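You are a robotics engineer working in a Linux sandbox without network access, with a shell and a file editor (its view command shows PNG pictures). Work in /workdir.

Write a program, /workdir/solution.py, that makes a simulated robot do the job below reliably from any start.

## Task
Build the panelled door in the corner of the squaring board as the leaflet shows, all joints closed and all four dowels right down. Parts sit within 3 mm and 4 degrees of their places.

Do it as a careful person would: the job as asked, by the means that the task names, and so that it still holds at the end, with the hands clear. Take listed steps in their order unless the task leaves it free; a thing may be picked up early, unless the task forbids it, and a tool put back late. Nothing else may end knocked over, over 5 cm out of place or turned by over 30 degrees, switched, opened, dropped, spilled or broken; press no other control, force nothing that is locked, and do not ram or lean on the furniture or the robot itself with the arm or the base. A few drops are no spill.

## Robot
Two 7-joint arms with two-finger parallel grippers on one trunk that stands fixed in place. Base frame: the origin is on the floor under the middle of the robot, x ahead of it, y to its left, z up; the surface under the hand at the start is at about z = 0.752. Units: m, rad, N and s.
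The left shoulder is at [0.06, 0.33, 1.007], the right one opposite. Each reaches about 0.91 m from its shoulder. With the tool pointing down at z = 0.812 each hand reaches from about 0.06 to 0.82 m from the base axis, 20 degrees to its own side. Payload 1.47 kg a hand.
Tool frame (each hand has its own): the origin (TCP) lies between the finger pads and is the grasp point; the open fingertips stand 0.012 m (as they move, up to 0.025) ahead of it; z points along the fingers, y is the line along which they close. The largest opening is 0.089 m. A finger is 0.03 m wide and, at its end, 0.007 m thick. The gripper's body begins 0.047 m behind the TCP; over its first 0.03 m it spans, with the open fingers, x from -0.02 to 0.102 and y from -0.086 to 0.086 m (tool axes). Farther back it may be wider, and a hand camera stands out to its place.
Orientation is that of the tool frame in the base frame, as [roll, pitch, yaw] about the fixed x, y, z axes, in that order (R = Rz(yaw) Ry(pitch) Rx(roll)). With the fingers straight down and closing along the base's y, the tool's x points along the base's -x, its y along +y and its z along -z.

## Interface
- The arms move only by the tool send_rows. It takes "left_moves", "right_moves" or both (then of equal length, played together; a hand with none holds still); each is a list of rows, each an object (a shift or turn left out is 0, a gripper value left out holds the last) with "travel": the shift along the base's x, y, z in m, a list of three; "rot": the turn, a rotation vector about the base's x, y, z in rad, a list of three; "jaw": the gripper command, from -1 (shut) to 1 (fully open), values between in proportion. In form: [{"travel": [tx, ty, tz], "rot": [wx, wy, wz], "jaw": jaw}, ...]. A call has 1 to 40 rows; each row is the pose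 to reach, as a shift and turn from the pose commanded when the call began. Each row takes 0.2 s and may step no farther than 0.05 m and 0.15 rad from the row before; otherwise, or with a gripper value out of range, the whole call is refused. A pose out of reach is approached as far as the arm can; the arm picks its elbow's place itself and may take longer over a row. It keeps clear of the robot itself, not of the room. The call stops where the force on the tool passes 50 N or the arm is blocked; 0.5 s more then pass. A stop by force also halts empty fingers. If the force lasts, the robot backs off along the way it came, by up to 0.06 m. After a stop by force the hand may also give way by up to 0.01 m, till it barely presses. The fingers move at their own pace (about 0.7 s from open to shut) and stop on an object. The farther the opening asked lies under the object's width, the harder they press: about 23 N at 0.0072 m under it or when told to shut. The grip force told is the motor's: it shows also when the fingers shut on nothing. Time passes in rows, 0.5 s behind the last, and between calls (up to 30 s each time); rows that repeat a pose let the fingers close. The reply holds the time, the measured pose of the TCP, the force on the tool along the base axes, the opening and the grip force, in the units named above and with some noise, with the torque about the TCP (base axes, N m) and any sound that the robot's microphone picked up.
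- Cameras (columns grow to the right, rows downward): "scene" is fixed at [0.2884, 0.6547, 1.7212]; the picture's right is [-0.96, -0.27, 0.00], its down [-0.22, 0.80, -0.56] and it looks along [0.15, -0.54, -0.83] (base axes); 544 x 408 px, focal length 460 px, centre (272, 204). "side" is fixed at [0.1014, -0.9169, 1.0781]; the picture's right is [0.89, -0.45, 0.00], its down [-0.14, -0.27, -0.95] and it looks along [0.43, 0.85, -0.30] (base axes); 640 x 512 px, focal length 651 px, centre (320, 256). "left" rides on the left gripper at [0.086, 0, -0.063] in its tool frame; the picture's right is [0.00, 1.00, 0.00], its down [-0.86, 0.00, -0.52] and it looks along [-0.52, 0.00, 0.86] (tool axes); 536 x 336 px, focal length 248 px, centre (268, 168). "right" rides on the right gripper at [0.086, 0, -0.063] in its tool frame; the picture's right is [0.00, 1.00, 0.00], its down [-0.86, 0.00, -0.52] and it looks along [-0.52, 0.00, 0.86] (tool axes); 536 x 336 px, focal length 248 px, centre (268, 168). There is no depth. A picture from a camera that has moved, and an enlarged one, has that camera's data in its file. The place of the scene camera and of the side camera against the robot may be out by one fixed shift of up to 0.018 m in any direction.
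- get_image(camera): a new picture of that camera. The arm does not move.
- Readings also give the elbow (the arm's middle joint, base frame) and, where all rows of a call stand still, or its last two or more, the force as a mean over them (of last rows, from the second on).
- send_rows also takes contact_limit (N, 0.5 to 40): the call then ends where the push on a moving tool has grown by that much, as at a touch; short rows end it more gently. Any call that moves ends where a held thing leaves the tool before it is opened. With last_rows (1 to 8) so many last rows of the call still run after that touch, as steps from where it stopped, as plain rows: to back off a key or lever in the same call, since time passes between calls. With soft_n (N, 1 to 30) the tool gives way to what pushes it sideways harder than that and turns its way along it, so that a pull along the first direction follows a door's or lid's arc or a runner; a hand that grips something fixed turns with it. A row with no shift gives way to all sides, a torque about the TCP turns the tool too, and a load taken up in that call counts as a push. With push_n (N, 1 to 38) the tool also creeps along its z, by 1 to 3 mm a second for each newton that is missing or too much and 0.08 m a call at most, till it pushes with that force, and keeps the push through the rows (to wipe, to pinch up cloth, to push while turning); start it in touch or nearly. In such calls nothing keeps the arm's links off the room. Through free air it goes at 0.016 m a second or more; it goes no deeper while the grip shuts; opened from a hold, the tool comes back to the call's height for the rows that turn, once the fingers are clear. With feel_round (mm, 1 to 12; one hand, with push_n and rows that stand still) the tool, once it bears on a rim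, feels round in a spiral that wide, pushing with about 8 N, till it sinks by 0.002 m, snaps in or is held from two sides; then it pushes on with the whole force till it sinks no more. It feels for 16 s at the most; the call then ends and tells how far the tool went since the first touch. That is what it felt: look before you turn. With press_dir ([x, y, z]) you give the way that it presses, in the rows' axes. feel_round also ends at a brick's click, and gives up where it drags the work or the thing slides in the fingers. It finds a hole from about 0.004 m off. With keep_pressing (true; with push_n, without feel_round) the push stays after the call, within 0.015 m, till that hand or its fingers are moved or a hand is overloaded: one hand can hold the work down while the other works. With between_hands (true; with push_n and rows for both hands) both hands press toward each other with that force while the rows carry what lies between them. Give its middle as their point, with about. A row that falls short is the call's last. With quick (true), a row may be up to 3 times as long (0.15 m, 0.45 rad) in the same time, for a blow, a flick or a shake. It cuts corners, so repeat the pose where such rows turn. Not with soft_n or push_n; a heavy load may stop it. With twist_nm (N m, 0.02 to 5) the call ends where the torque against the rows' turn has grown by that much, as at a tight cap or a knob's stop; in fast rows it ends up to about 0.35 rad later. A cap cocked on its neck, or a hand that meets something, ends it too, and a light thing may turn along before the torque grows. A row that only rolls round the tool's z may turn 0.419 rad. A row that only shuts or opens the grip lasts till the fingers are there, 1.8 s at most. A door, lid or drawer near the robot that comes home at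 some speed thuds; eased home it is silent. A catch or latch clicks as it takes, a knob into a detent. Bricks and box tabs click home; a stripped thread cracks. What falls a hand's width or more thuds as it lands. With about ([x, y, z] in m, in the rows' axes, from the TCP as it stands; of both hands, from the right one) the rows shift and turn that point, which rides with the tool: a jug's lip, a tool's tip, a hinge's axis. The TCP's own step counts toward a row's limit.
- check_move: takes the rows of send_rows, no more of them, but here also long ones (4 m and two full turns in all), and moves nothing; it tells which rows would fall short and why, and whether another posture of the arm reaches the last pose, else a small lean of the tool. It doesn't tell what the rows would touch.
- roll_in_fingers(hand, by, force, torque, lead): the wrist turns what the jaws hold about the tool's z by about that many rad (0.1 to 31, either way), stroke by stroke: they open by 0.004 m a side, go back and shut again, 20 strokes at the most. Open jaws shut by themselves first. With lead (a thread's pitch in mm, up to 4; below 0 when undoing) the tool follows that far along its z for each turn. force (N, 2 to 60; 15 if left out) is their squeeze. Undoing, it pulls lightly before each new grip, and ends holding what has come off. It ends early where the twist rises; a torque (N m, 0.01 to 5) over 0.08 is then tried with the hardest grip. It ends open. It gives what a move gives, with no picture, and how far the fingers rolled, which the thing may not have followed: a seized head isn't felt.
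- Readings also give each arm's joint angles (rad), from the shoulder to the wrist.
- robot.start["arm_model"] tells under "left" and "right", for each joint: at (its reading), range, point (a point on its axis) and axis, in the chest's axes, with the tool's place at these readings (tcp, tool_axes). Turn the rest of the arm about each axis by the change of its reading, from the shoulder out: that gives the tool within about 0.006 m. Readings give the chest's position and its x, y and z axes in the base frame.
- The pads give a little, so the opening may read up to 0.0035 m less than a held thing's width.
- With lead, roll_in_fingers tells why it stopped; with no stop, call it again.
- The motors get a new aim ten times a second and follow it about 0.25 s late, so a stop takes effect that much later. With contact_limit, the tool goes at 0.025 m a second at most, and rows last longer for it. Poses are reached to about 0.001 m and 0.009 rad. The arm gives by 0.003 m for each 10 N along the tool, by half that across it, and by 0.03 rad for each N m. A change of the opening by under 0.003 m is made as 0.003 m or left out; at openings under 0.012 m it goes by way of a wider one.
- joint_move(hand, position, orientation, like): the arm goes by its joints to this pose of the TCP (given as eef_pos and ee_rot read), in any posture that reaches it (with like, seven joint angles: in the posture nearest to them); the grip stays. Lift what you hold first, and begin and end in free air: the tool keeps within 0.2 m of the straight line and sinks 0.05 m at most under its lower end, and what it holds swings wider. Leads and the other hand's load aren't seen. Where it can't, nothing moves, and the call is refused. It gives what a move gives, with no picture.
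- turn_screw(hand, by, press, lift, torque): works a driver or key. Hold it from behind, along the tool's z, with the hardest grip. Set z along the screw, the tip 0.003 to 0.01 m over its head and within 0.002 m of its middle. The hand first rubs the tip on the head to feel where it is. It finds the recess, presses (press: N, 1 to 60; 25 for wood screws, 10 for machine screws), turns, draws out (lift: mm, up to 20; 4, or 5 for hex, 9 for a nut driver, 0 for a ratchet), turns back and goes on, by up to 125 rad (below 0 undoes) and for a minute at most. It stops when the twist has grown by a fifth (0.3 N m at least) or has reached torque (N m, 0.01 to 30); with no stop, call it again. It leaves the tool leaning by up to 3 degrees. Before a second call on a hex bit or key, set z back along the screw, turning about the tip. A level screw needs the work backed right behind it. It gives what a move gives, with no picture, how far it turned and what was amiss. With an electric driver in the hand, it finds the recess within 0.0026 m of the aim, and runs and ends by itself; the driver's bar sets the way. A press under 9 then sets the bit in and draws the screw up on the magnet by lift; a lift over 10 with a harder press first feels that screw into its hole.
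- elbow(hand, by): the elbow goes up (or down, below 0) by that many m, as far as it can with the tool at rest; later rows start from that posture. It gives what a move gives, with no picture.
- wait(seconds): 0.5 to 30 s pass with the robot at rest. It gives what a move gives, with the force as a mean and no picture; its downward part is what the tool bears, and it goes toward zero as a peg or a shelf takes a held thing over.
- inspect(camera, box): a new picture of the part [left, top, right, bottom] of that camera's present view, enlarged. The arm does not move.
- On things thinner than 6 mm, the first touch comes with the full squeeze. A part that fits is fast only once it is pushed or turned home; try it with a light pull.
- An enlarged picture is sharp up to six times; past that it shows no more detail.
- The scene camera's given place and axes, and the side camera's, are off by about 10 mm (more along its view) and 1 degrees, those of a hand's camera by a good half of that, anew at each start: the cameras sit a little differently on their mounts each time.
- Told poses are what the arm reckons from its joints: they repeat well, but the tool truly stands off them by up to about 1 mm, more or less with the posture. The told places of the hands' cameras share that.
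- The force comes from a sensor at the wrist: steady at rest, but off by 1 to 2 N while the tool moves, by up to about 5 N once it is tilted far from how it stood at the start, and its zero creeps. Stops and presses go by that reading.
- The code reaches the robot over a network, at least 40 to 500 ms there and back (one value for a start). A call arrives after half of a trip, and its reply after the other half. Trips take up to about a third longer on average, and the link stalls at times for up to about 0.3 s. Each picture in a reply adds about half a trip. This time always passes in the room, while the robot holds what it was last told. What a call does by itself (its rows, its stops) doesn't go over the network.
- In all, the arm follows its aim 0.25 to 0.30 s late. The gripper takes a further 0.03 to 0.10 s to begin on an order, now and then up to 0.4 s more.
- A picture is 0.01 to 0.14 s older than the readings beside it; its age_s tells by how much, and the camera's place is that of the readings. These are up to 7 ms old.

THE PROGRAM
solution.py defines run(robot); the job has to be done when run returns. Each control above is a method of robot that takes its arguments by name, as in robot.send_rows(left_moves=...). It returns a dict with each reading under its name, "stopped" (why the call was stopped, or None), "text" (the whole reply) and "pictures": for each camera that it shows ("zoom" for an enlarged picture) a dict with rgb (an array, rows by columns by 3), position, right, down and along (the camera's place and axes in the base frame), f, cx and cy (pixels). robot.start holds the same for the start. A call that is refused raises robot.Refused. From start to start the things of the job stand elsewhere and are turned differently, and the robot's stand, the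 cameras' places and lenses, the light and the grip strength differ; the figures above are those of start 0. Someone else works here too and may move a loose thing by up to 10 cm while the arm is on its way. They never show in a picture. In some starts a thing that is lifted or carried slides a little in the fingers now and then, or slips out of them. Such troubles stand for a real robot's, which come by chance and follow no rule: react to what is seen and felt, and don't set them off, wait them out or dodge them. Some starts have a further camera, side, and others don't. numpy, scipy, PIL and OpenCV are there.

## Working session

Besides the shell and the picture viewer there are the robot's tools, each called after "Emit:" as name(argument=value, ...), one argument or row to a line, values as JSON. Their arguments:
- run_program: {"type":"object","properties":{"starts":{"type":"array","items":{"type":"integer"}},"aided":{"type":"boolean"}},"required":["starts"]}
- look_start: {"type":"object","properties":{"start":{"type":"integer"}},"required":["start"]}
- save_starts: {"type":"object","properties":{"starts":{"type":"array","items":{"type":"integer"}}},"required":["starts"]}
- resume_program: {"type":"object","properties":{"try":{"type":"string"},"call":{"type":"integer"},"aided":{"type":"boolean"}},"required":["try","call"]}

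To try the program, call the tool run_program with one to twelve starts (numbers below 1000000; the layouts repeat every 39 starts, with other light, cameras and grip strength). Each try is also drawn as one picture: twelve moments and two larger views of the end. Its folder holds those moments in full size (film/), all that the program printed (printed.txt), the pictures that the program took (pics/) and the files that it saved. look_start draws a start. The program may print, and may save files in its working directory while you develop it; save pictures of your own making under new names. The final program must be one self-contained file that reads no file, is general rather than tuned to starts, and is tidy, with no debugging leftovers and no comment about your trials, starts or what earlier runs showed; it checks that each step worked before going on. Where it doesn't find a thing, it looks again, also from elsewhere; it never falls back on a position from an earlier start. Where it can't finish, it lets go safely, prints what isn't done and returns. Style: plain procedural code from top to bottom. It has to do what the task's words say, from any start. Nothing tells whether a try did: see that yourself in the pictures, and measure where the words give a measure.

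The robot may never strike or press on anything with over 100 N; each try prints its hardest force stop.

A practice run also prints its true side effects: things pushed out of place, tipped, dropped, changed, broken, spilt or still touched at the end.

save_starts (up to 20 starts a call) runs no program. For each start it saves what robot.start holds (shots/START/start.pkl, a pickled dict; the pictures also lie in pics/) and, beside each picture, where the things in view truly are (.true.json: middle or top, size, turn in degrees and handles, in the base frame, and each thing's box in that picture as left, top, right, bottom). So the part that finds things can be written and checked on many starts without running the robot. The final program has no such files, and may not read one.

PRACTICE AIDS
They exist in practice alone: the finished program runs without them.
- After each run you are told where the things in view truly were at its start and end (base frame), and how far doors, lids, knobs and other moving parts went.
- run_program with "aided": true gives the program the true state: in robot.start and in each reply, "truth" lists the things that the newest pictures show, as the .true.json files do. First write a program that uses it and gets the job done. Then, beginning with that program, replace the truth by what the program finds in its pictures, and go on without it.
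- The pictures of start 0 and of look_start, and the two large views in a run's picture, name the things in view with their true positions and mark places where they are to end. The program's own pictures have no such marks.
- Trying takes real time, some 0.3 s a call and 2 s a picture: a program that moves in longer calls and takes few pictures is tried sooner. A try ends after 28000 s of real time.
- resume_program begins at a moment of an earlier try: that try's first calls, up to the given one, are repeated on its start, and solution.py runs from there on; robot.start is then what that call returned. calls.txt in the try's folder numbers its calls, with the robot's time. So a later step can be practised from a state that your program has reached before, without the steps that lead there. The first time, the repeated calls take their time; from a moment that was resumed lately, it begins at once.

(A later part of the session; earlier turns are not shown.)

View /tmp/sheet_037_start140.png

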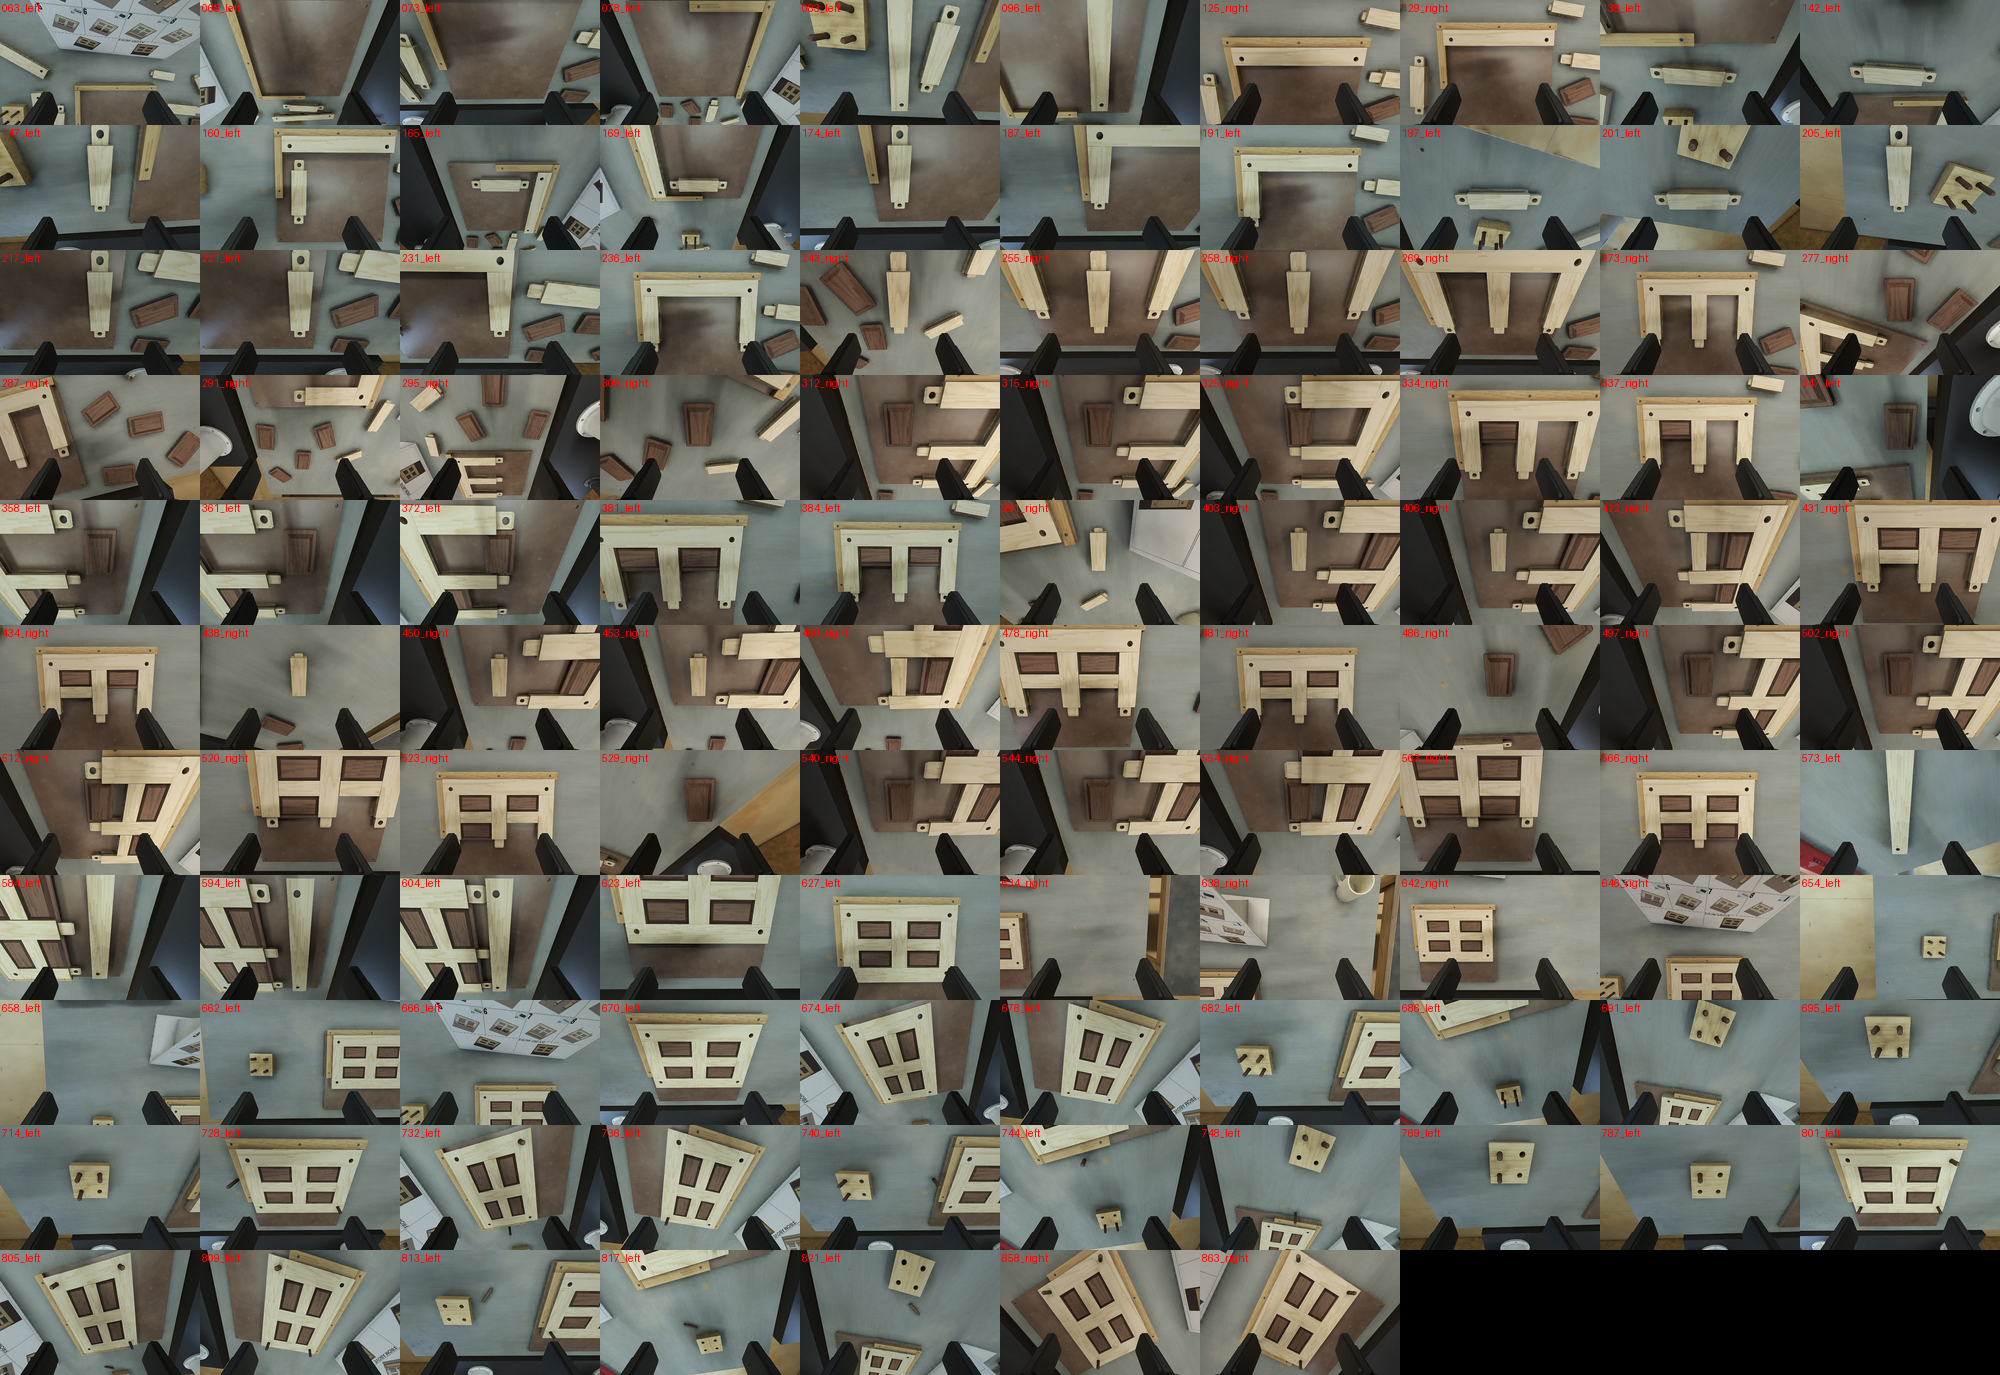

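View /tmp/sheet_037_start303.png

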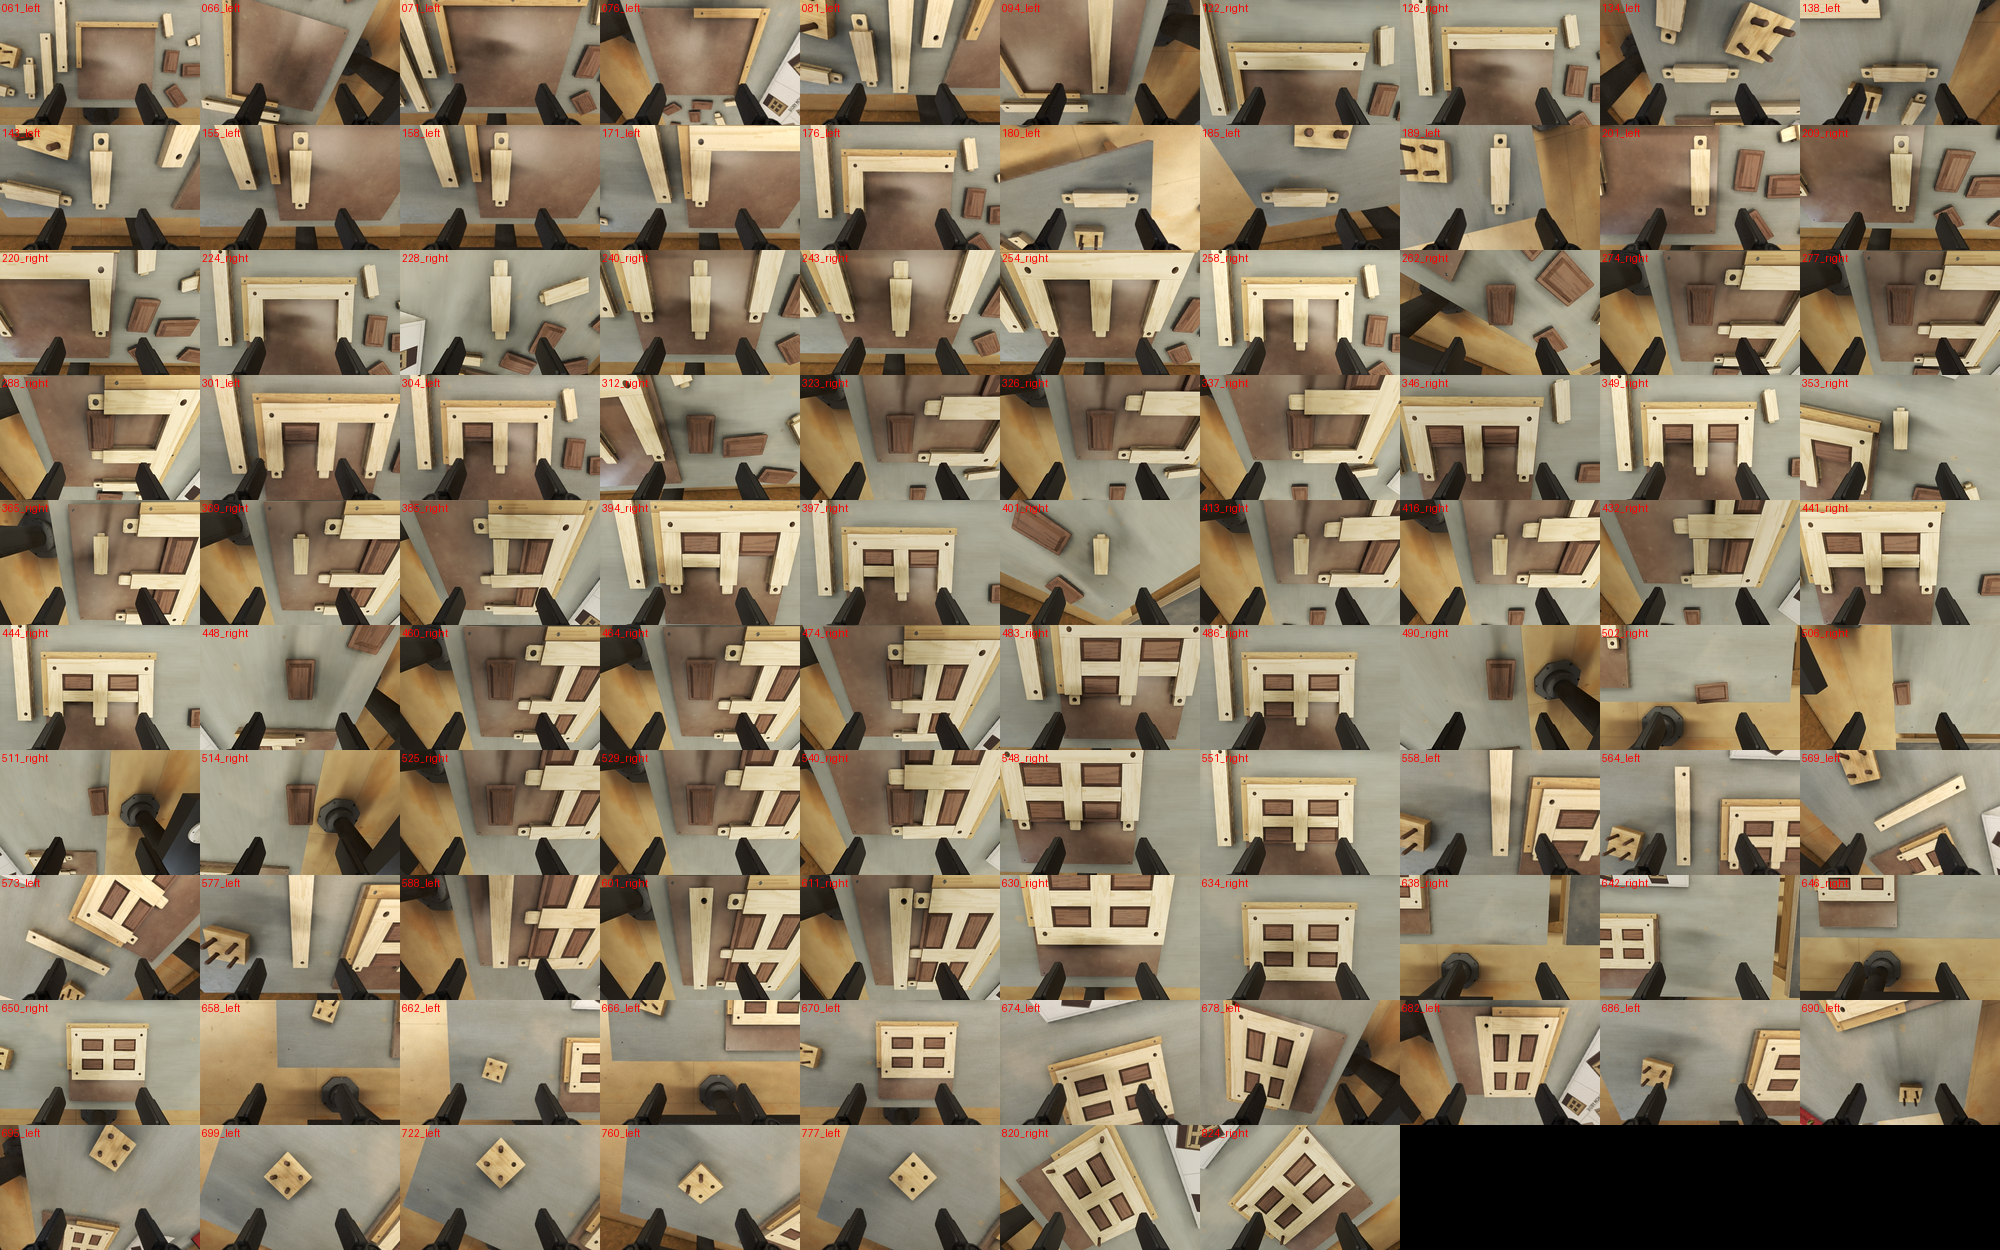

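View /tmp/sheet_037_start32.png

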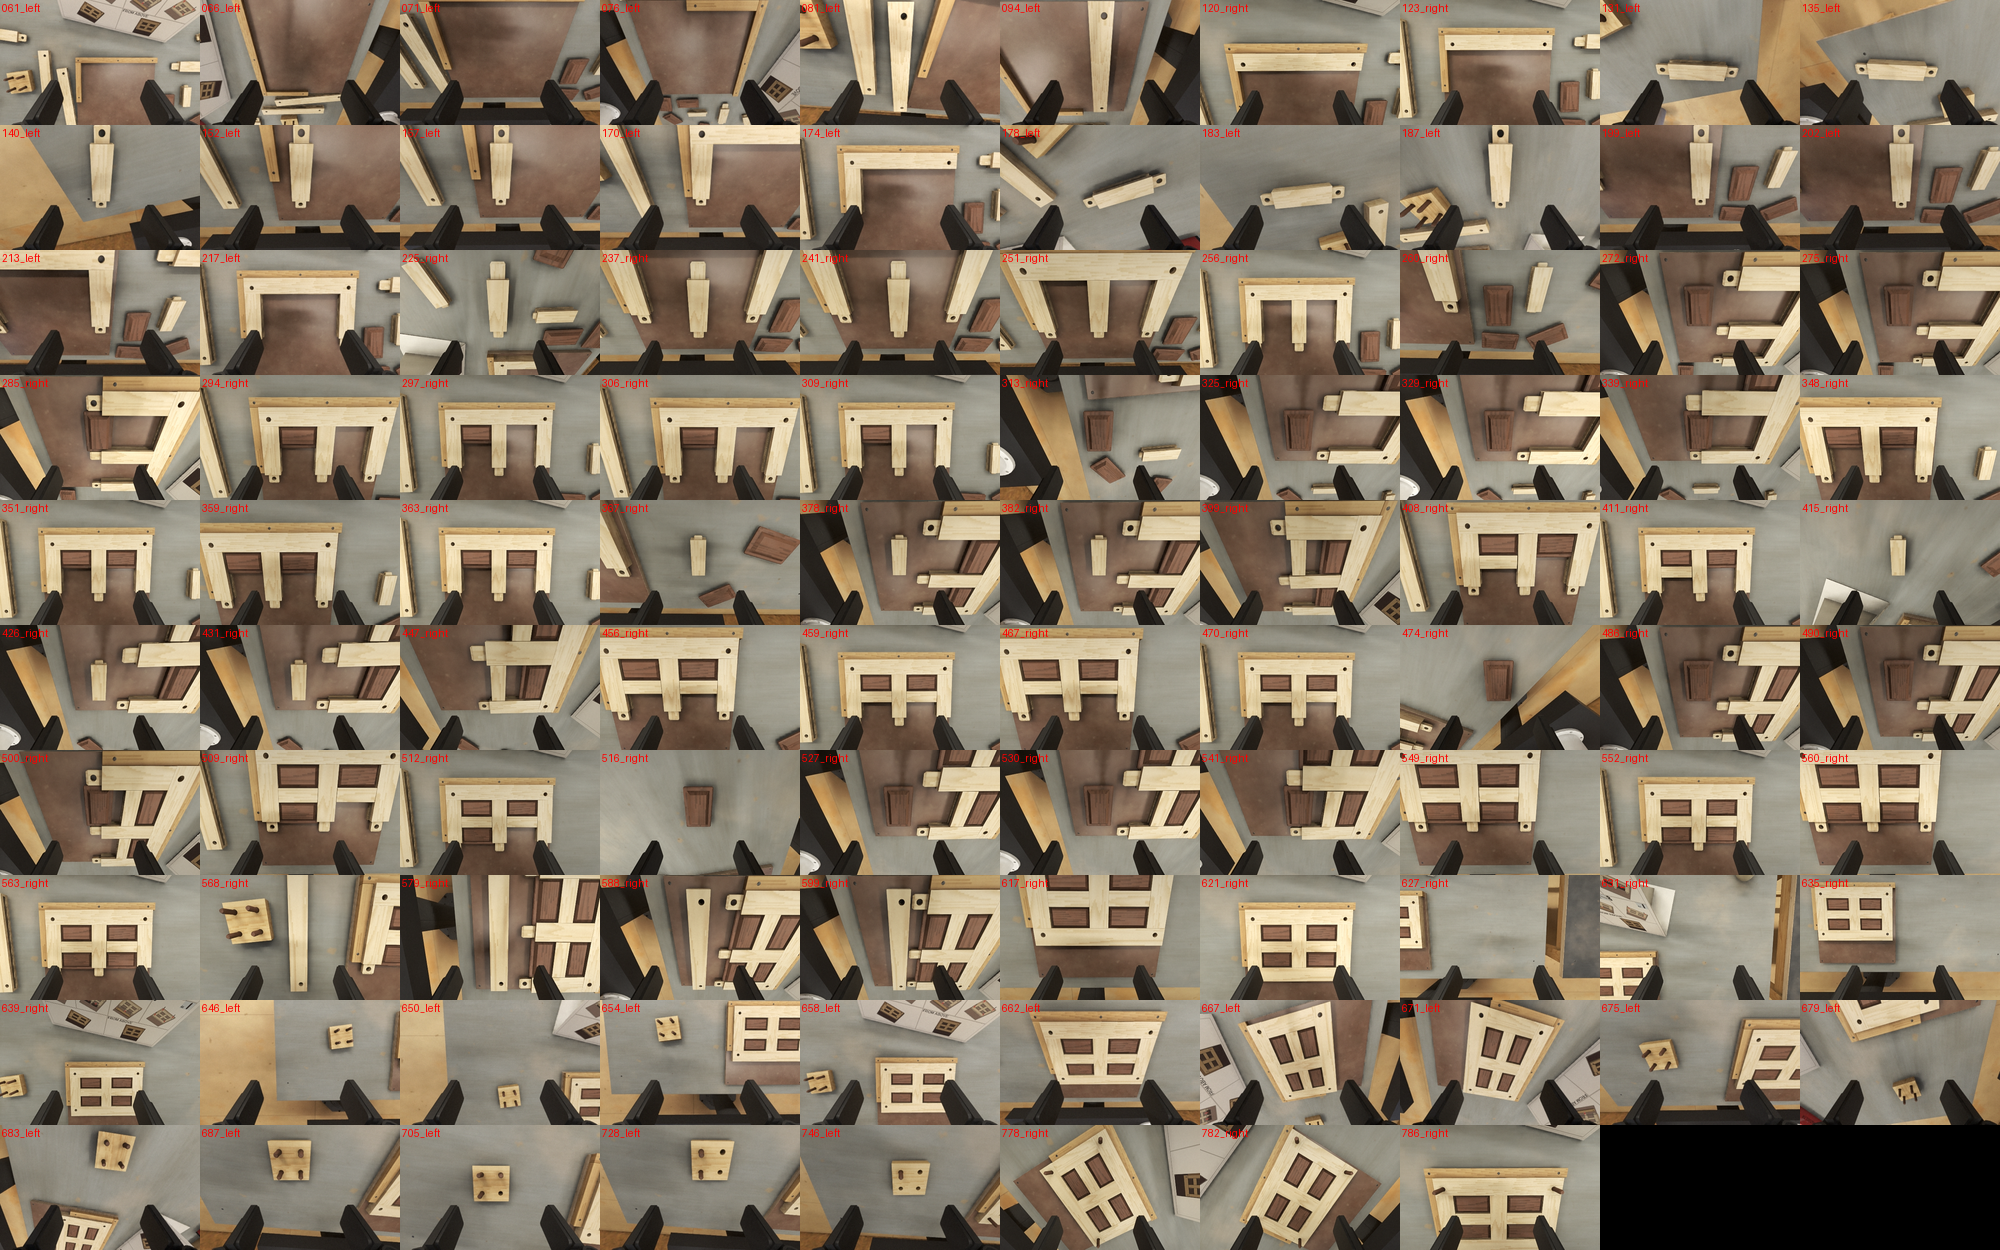

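View /tmp/sheet_037_start33.png

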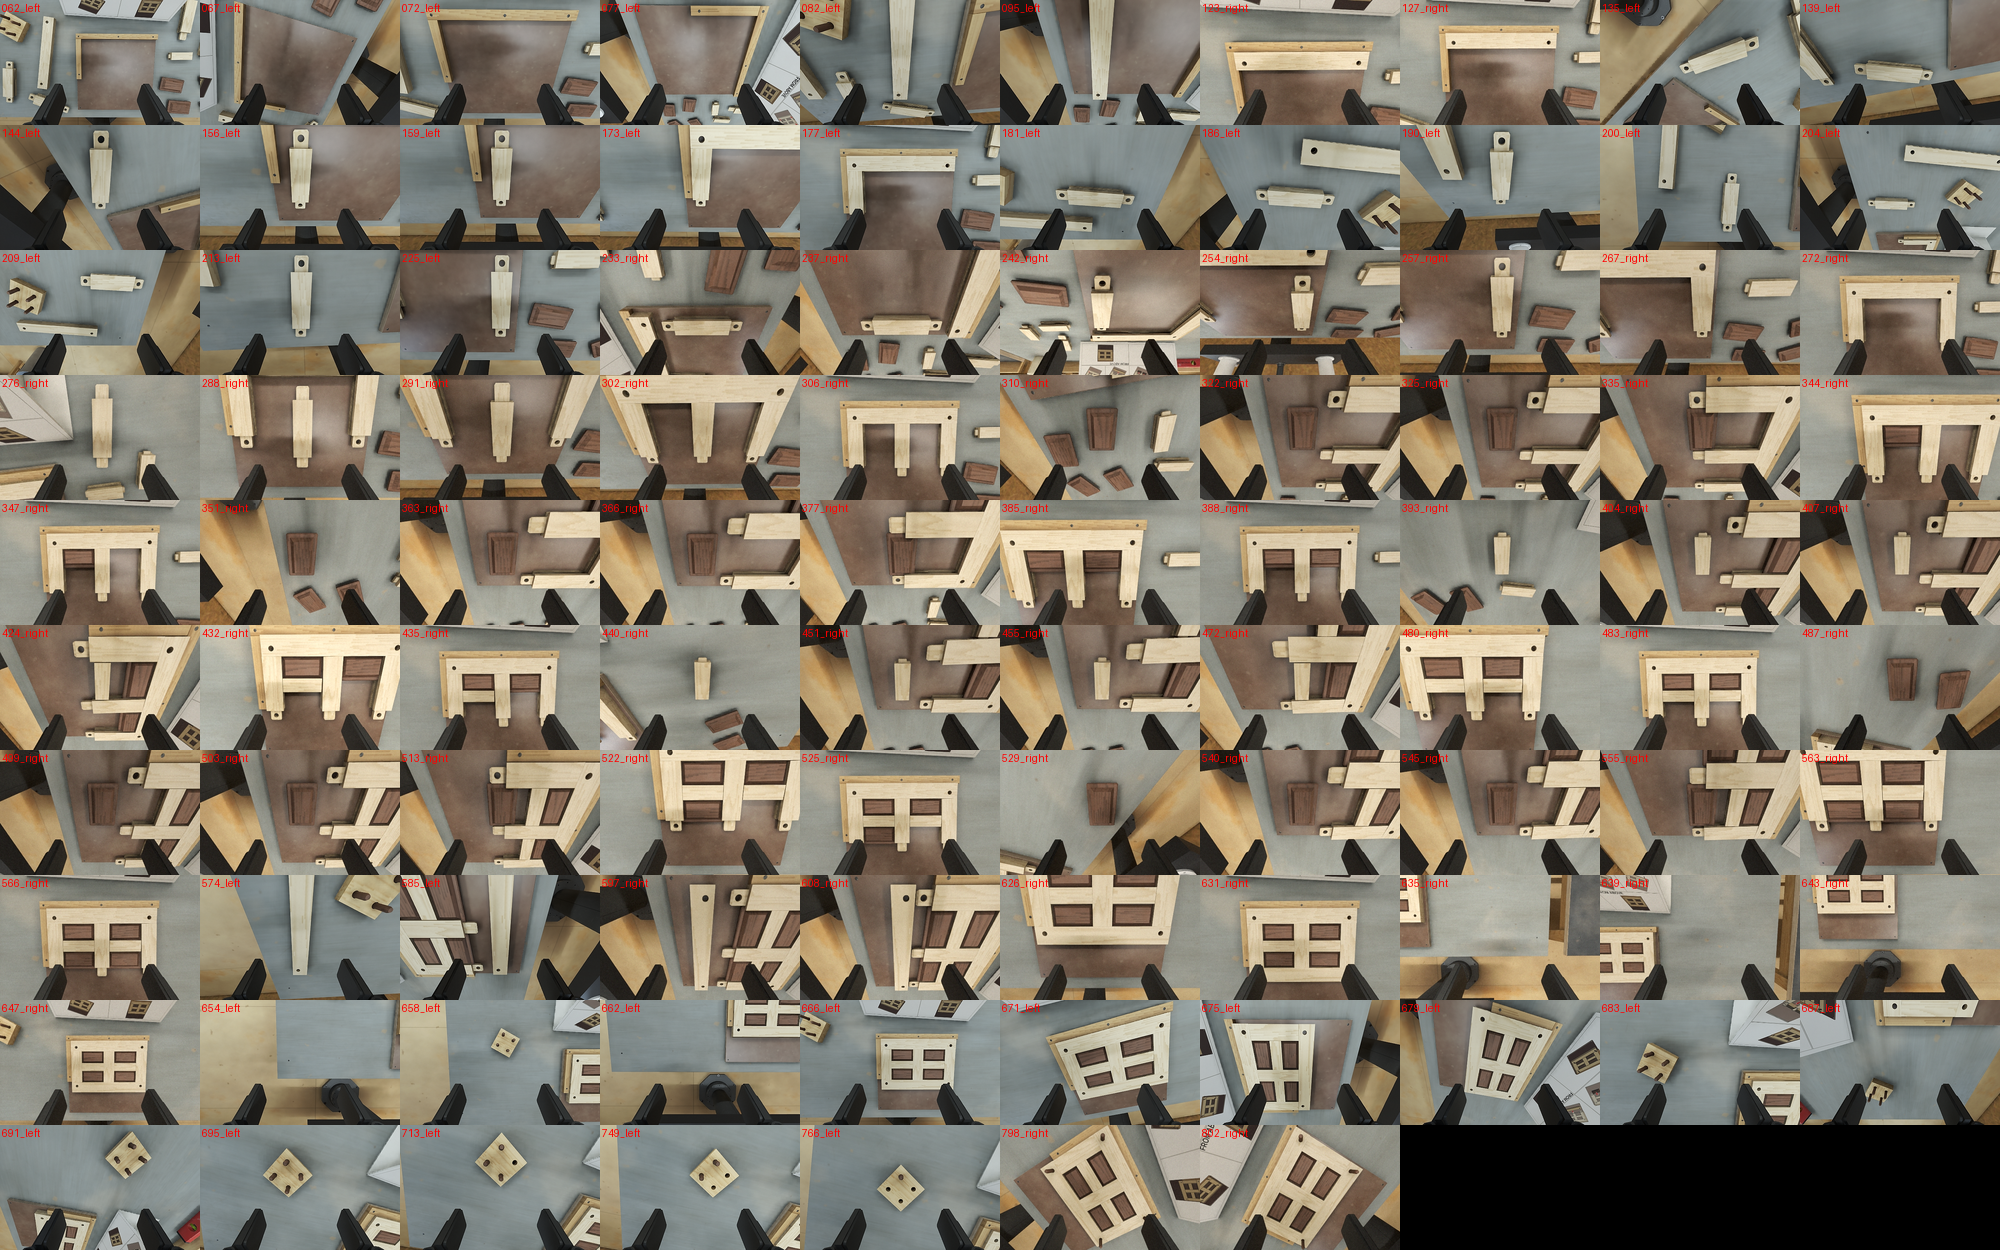

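View /tmp/sheet_037_start36.png

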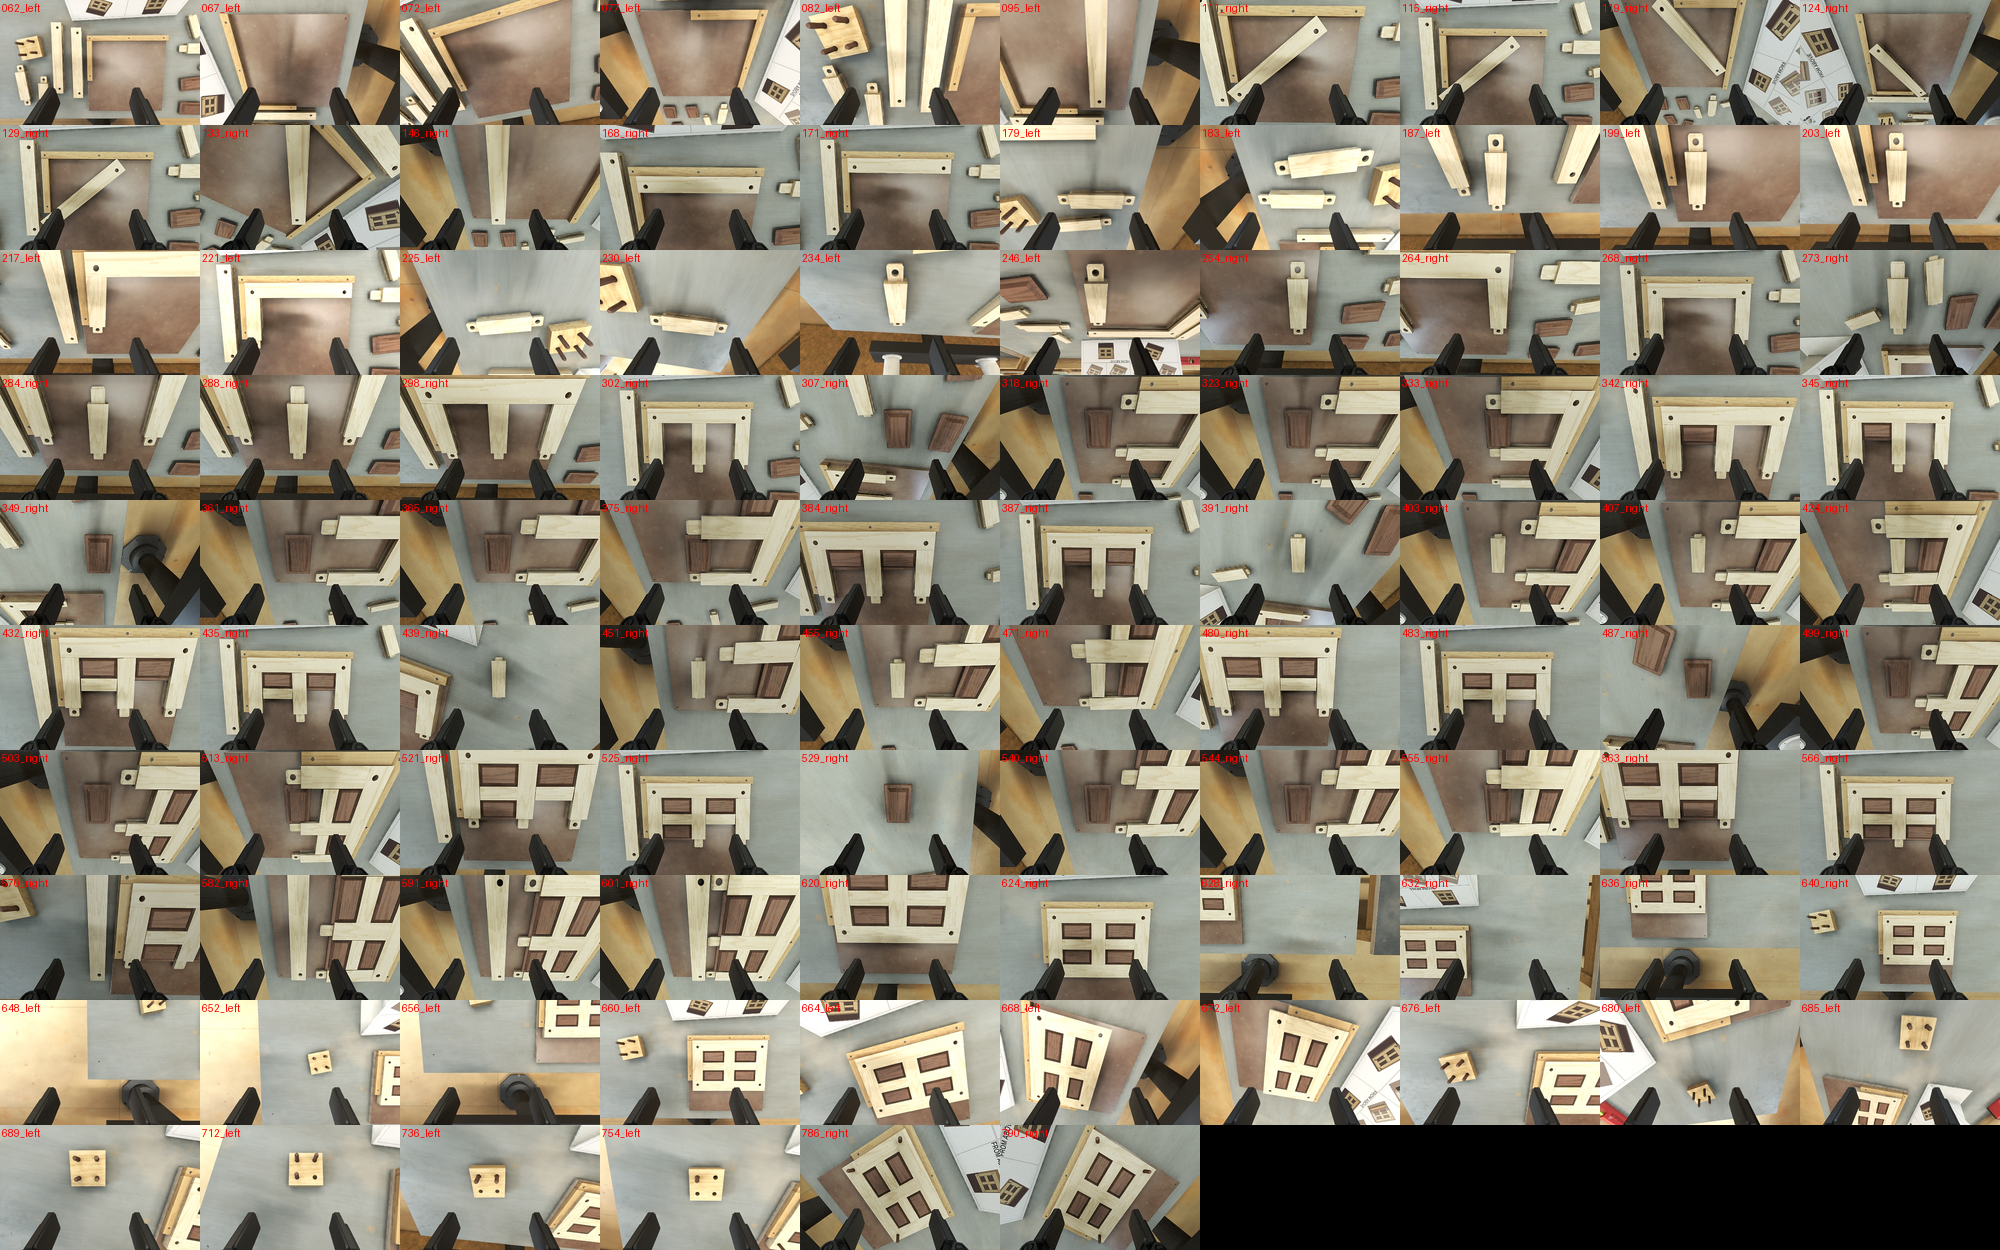

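View /tmp/sheet_037_start38.png

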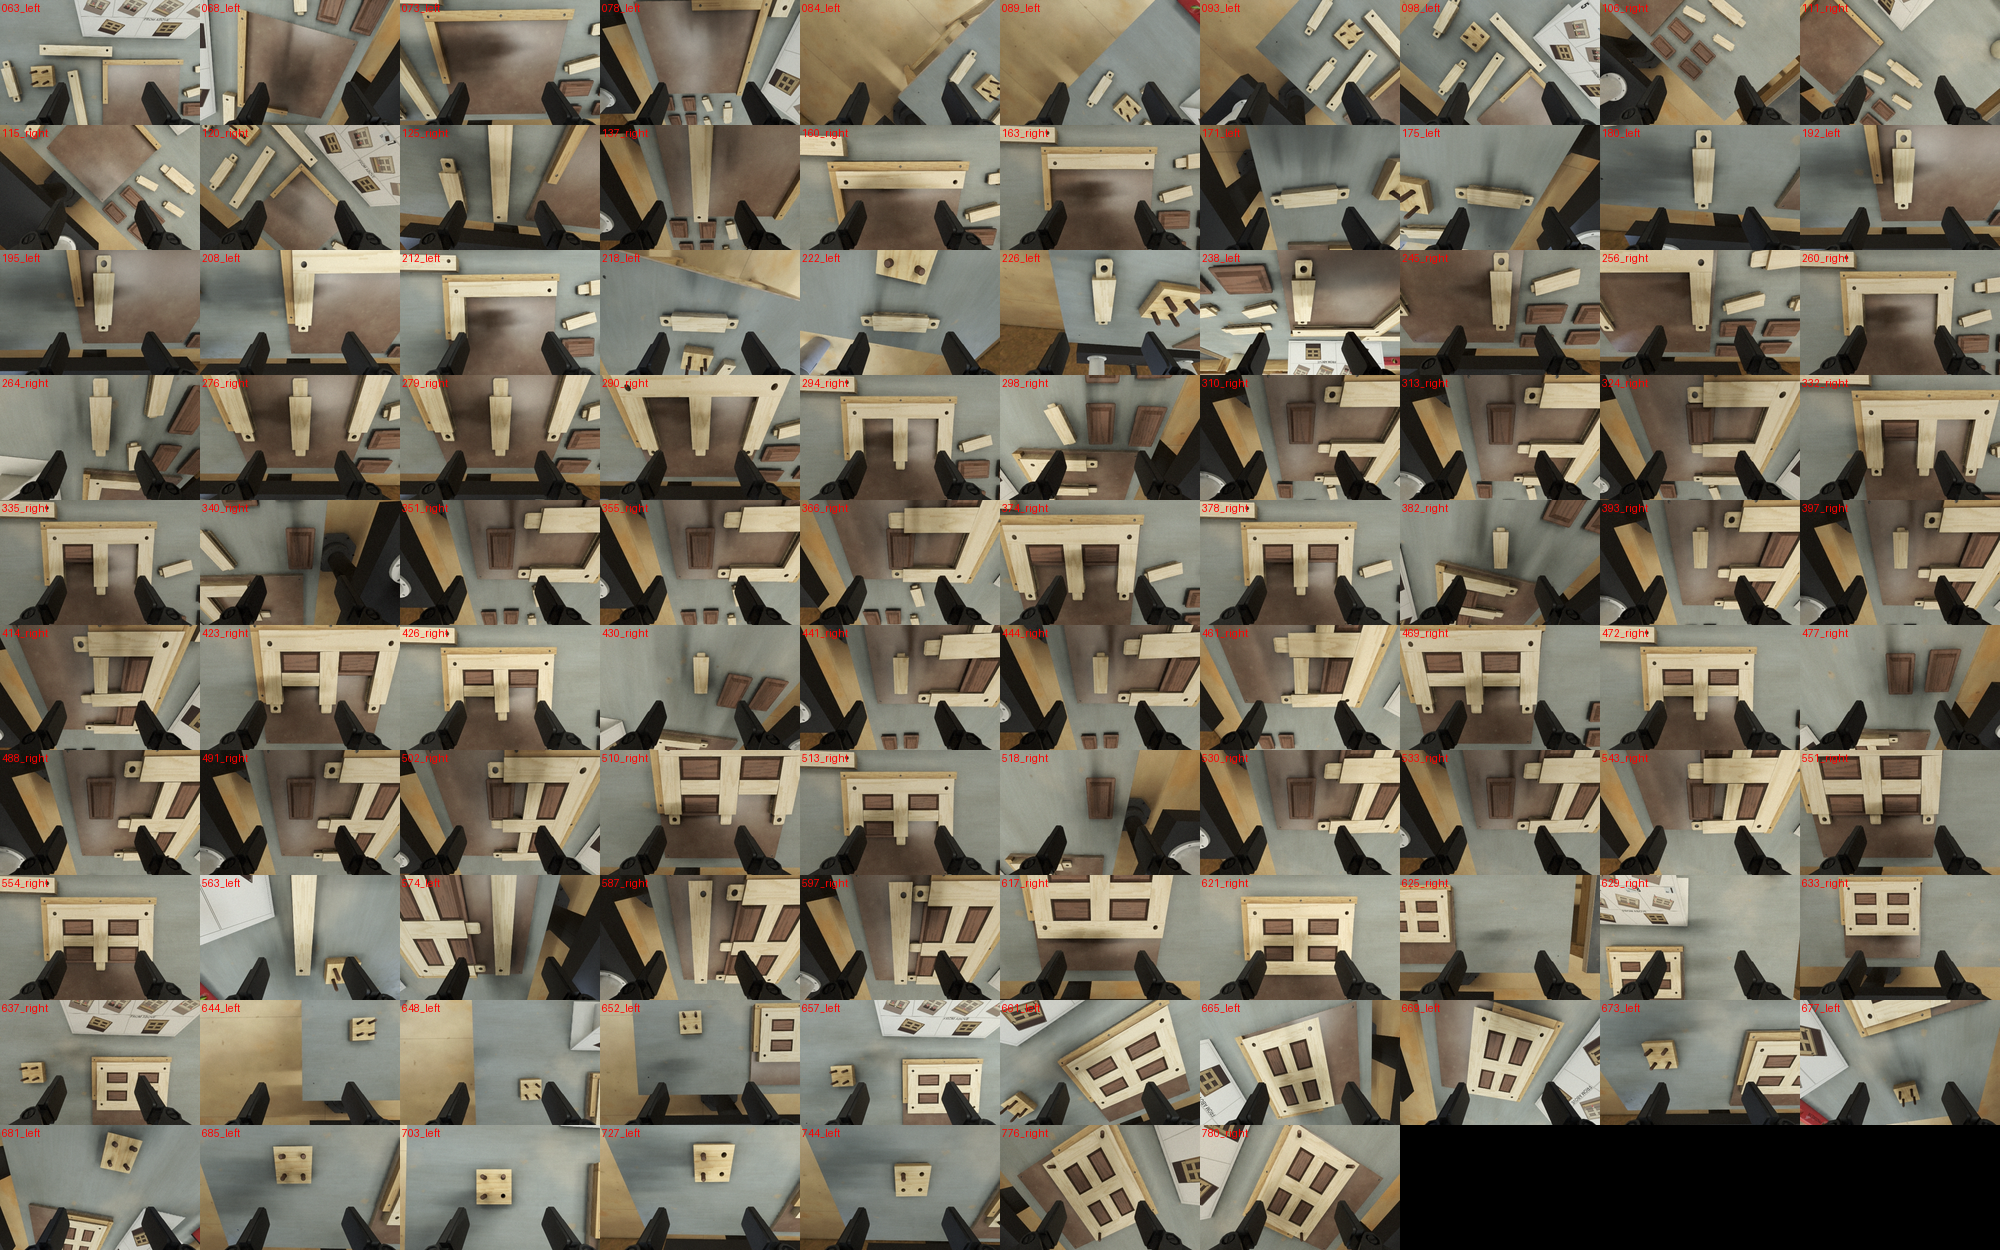

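View /tmp/sheet_037_start66.png

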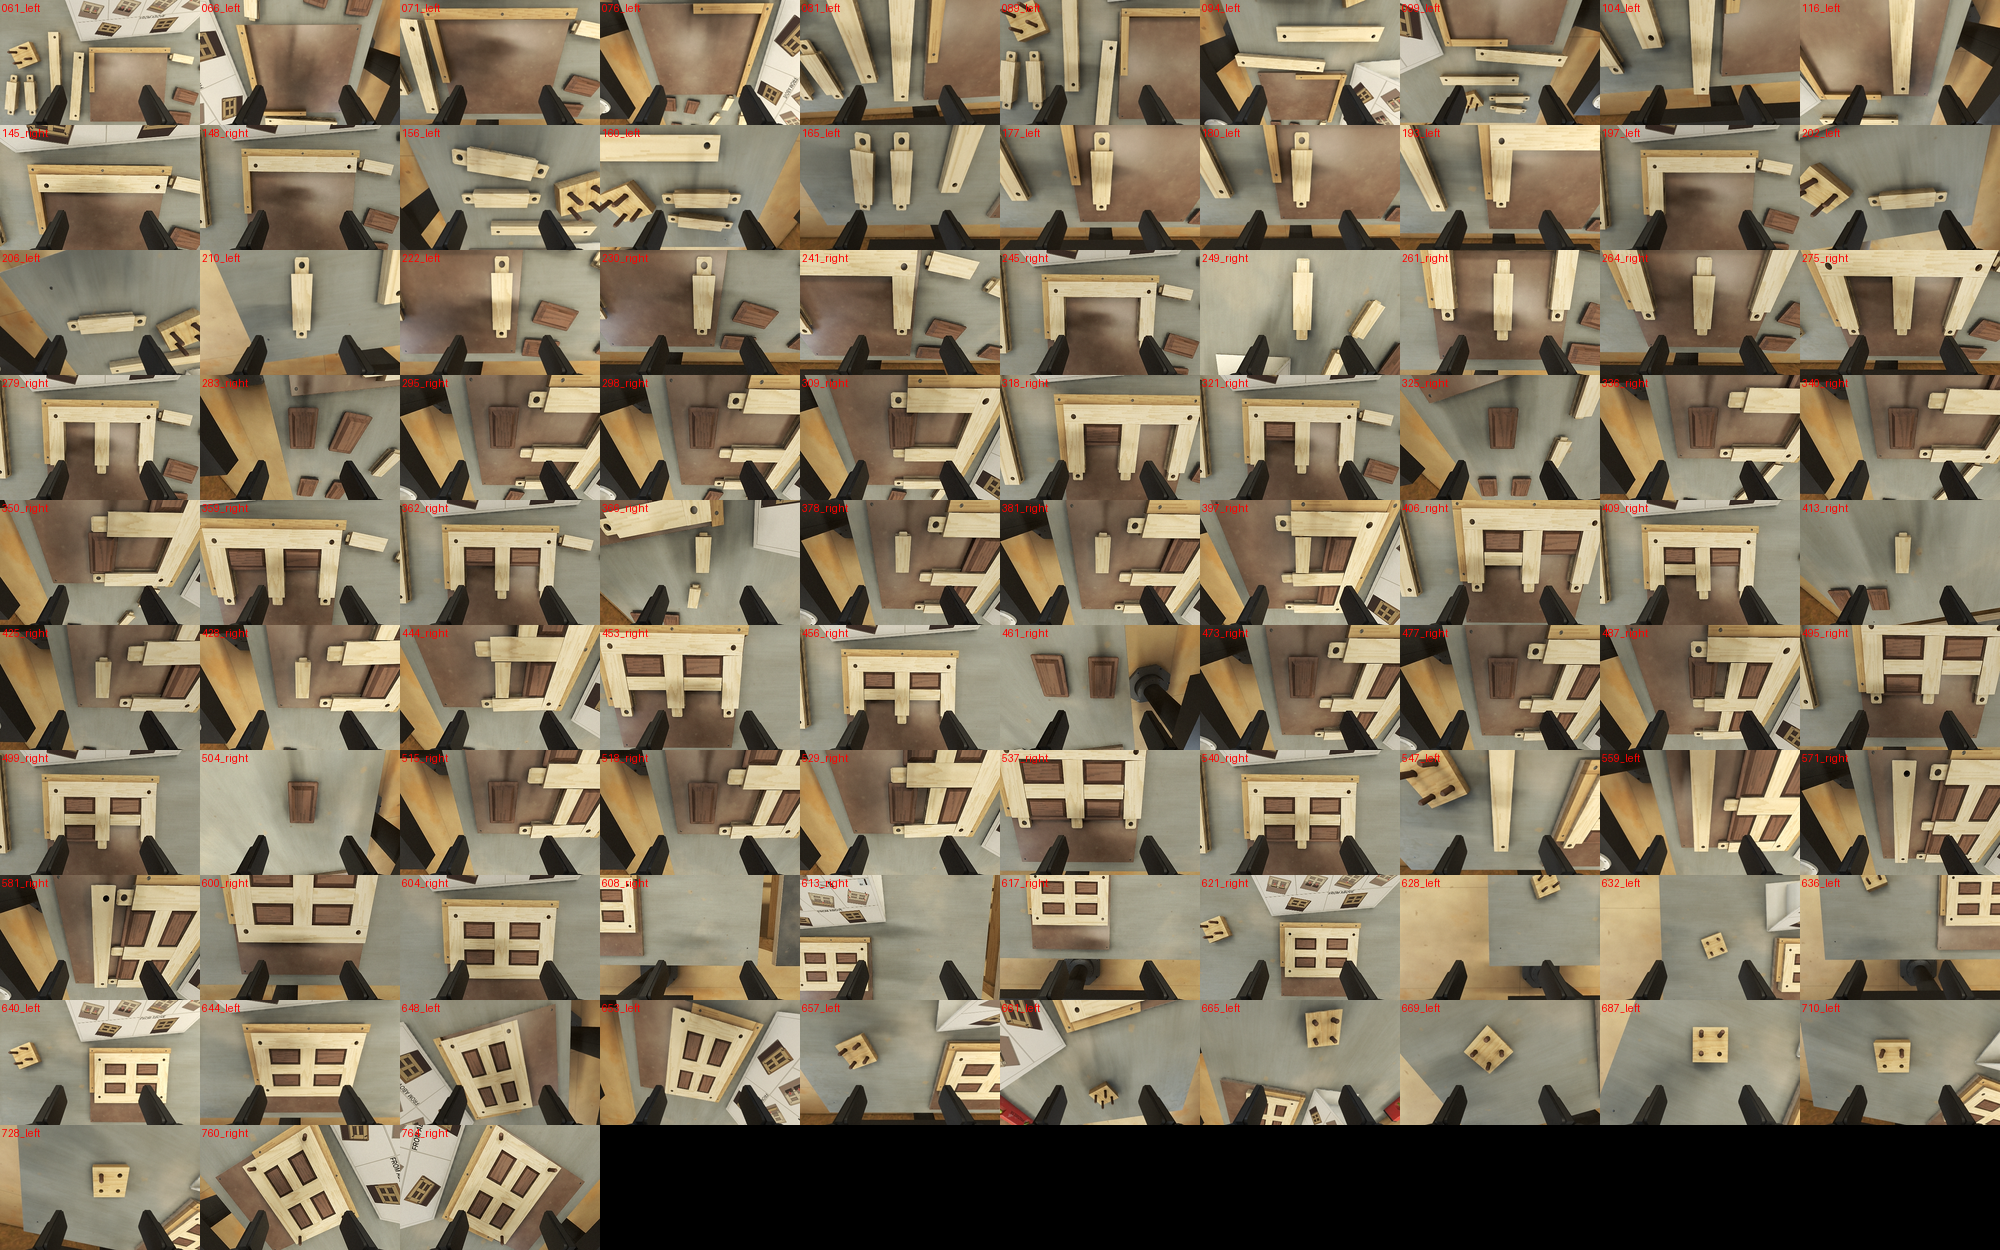

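```bash
cd /workdir && python - <<'E'
from PIL import Image
d='runs/037_start36/pics/'
im=Image.new('RGB',(1608,336))
for i,n in enumerate(('095_left','111_right','115_right')): im.paste(Image.open(d+n+'.png').convert('RGB'),(536*i,0))
im.save('/tmp/s36.png')
E
sed -n 80,104p runs/037_start36/calls.txt; ls runs/037_start36/film
```

```text
80 160.6 s joint_move
81 162.4 s joint_move
82 164.6 s send_rows
83 167.1 s send_rows
84 175.1 s send_rows
85 176.5 s send_rows
86 178.0 s send_rows
87 179.7 s send_rows
88 181.0 s wait
89 181.3 s get_image
90 183.1 s send_rows
91 184.5 s wait
92 184.8 s get_image
93 188.0 s joint_move
94 189.2 s send_rows
95 190.6 s wait
96 190.9 s get_image
97 195.5 s joint_move
98 196.8 s send_rows
99 198.1 s wait
100 198.4 s get_image
101 211.2 s joint_move
102 212.5 s send_rows
103 213.8 s wait
104 214.2 s get_image
00_0s.png
01_34s.png
02_68s.png
03_154s.png
04_223s.png
05_316s.png
06_438s.png
07_604s.png
08_794s.png
09_977s.png
10_1146s.png
11_1294s.png
```

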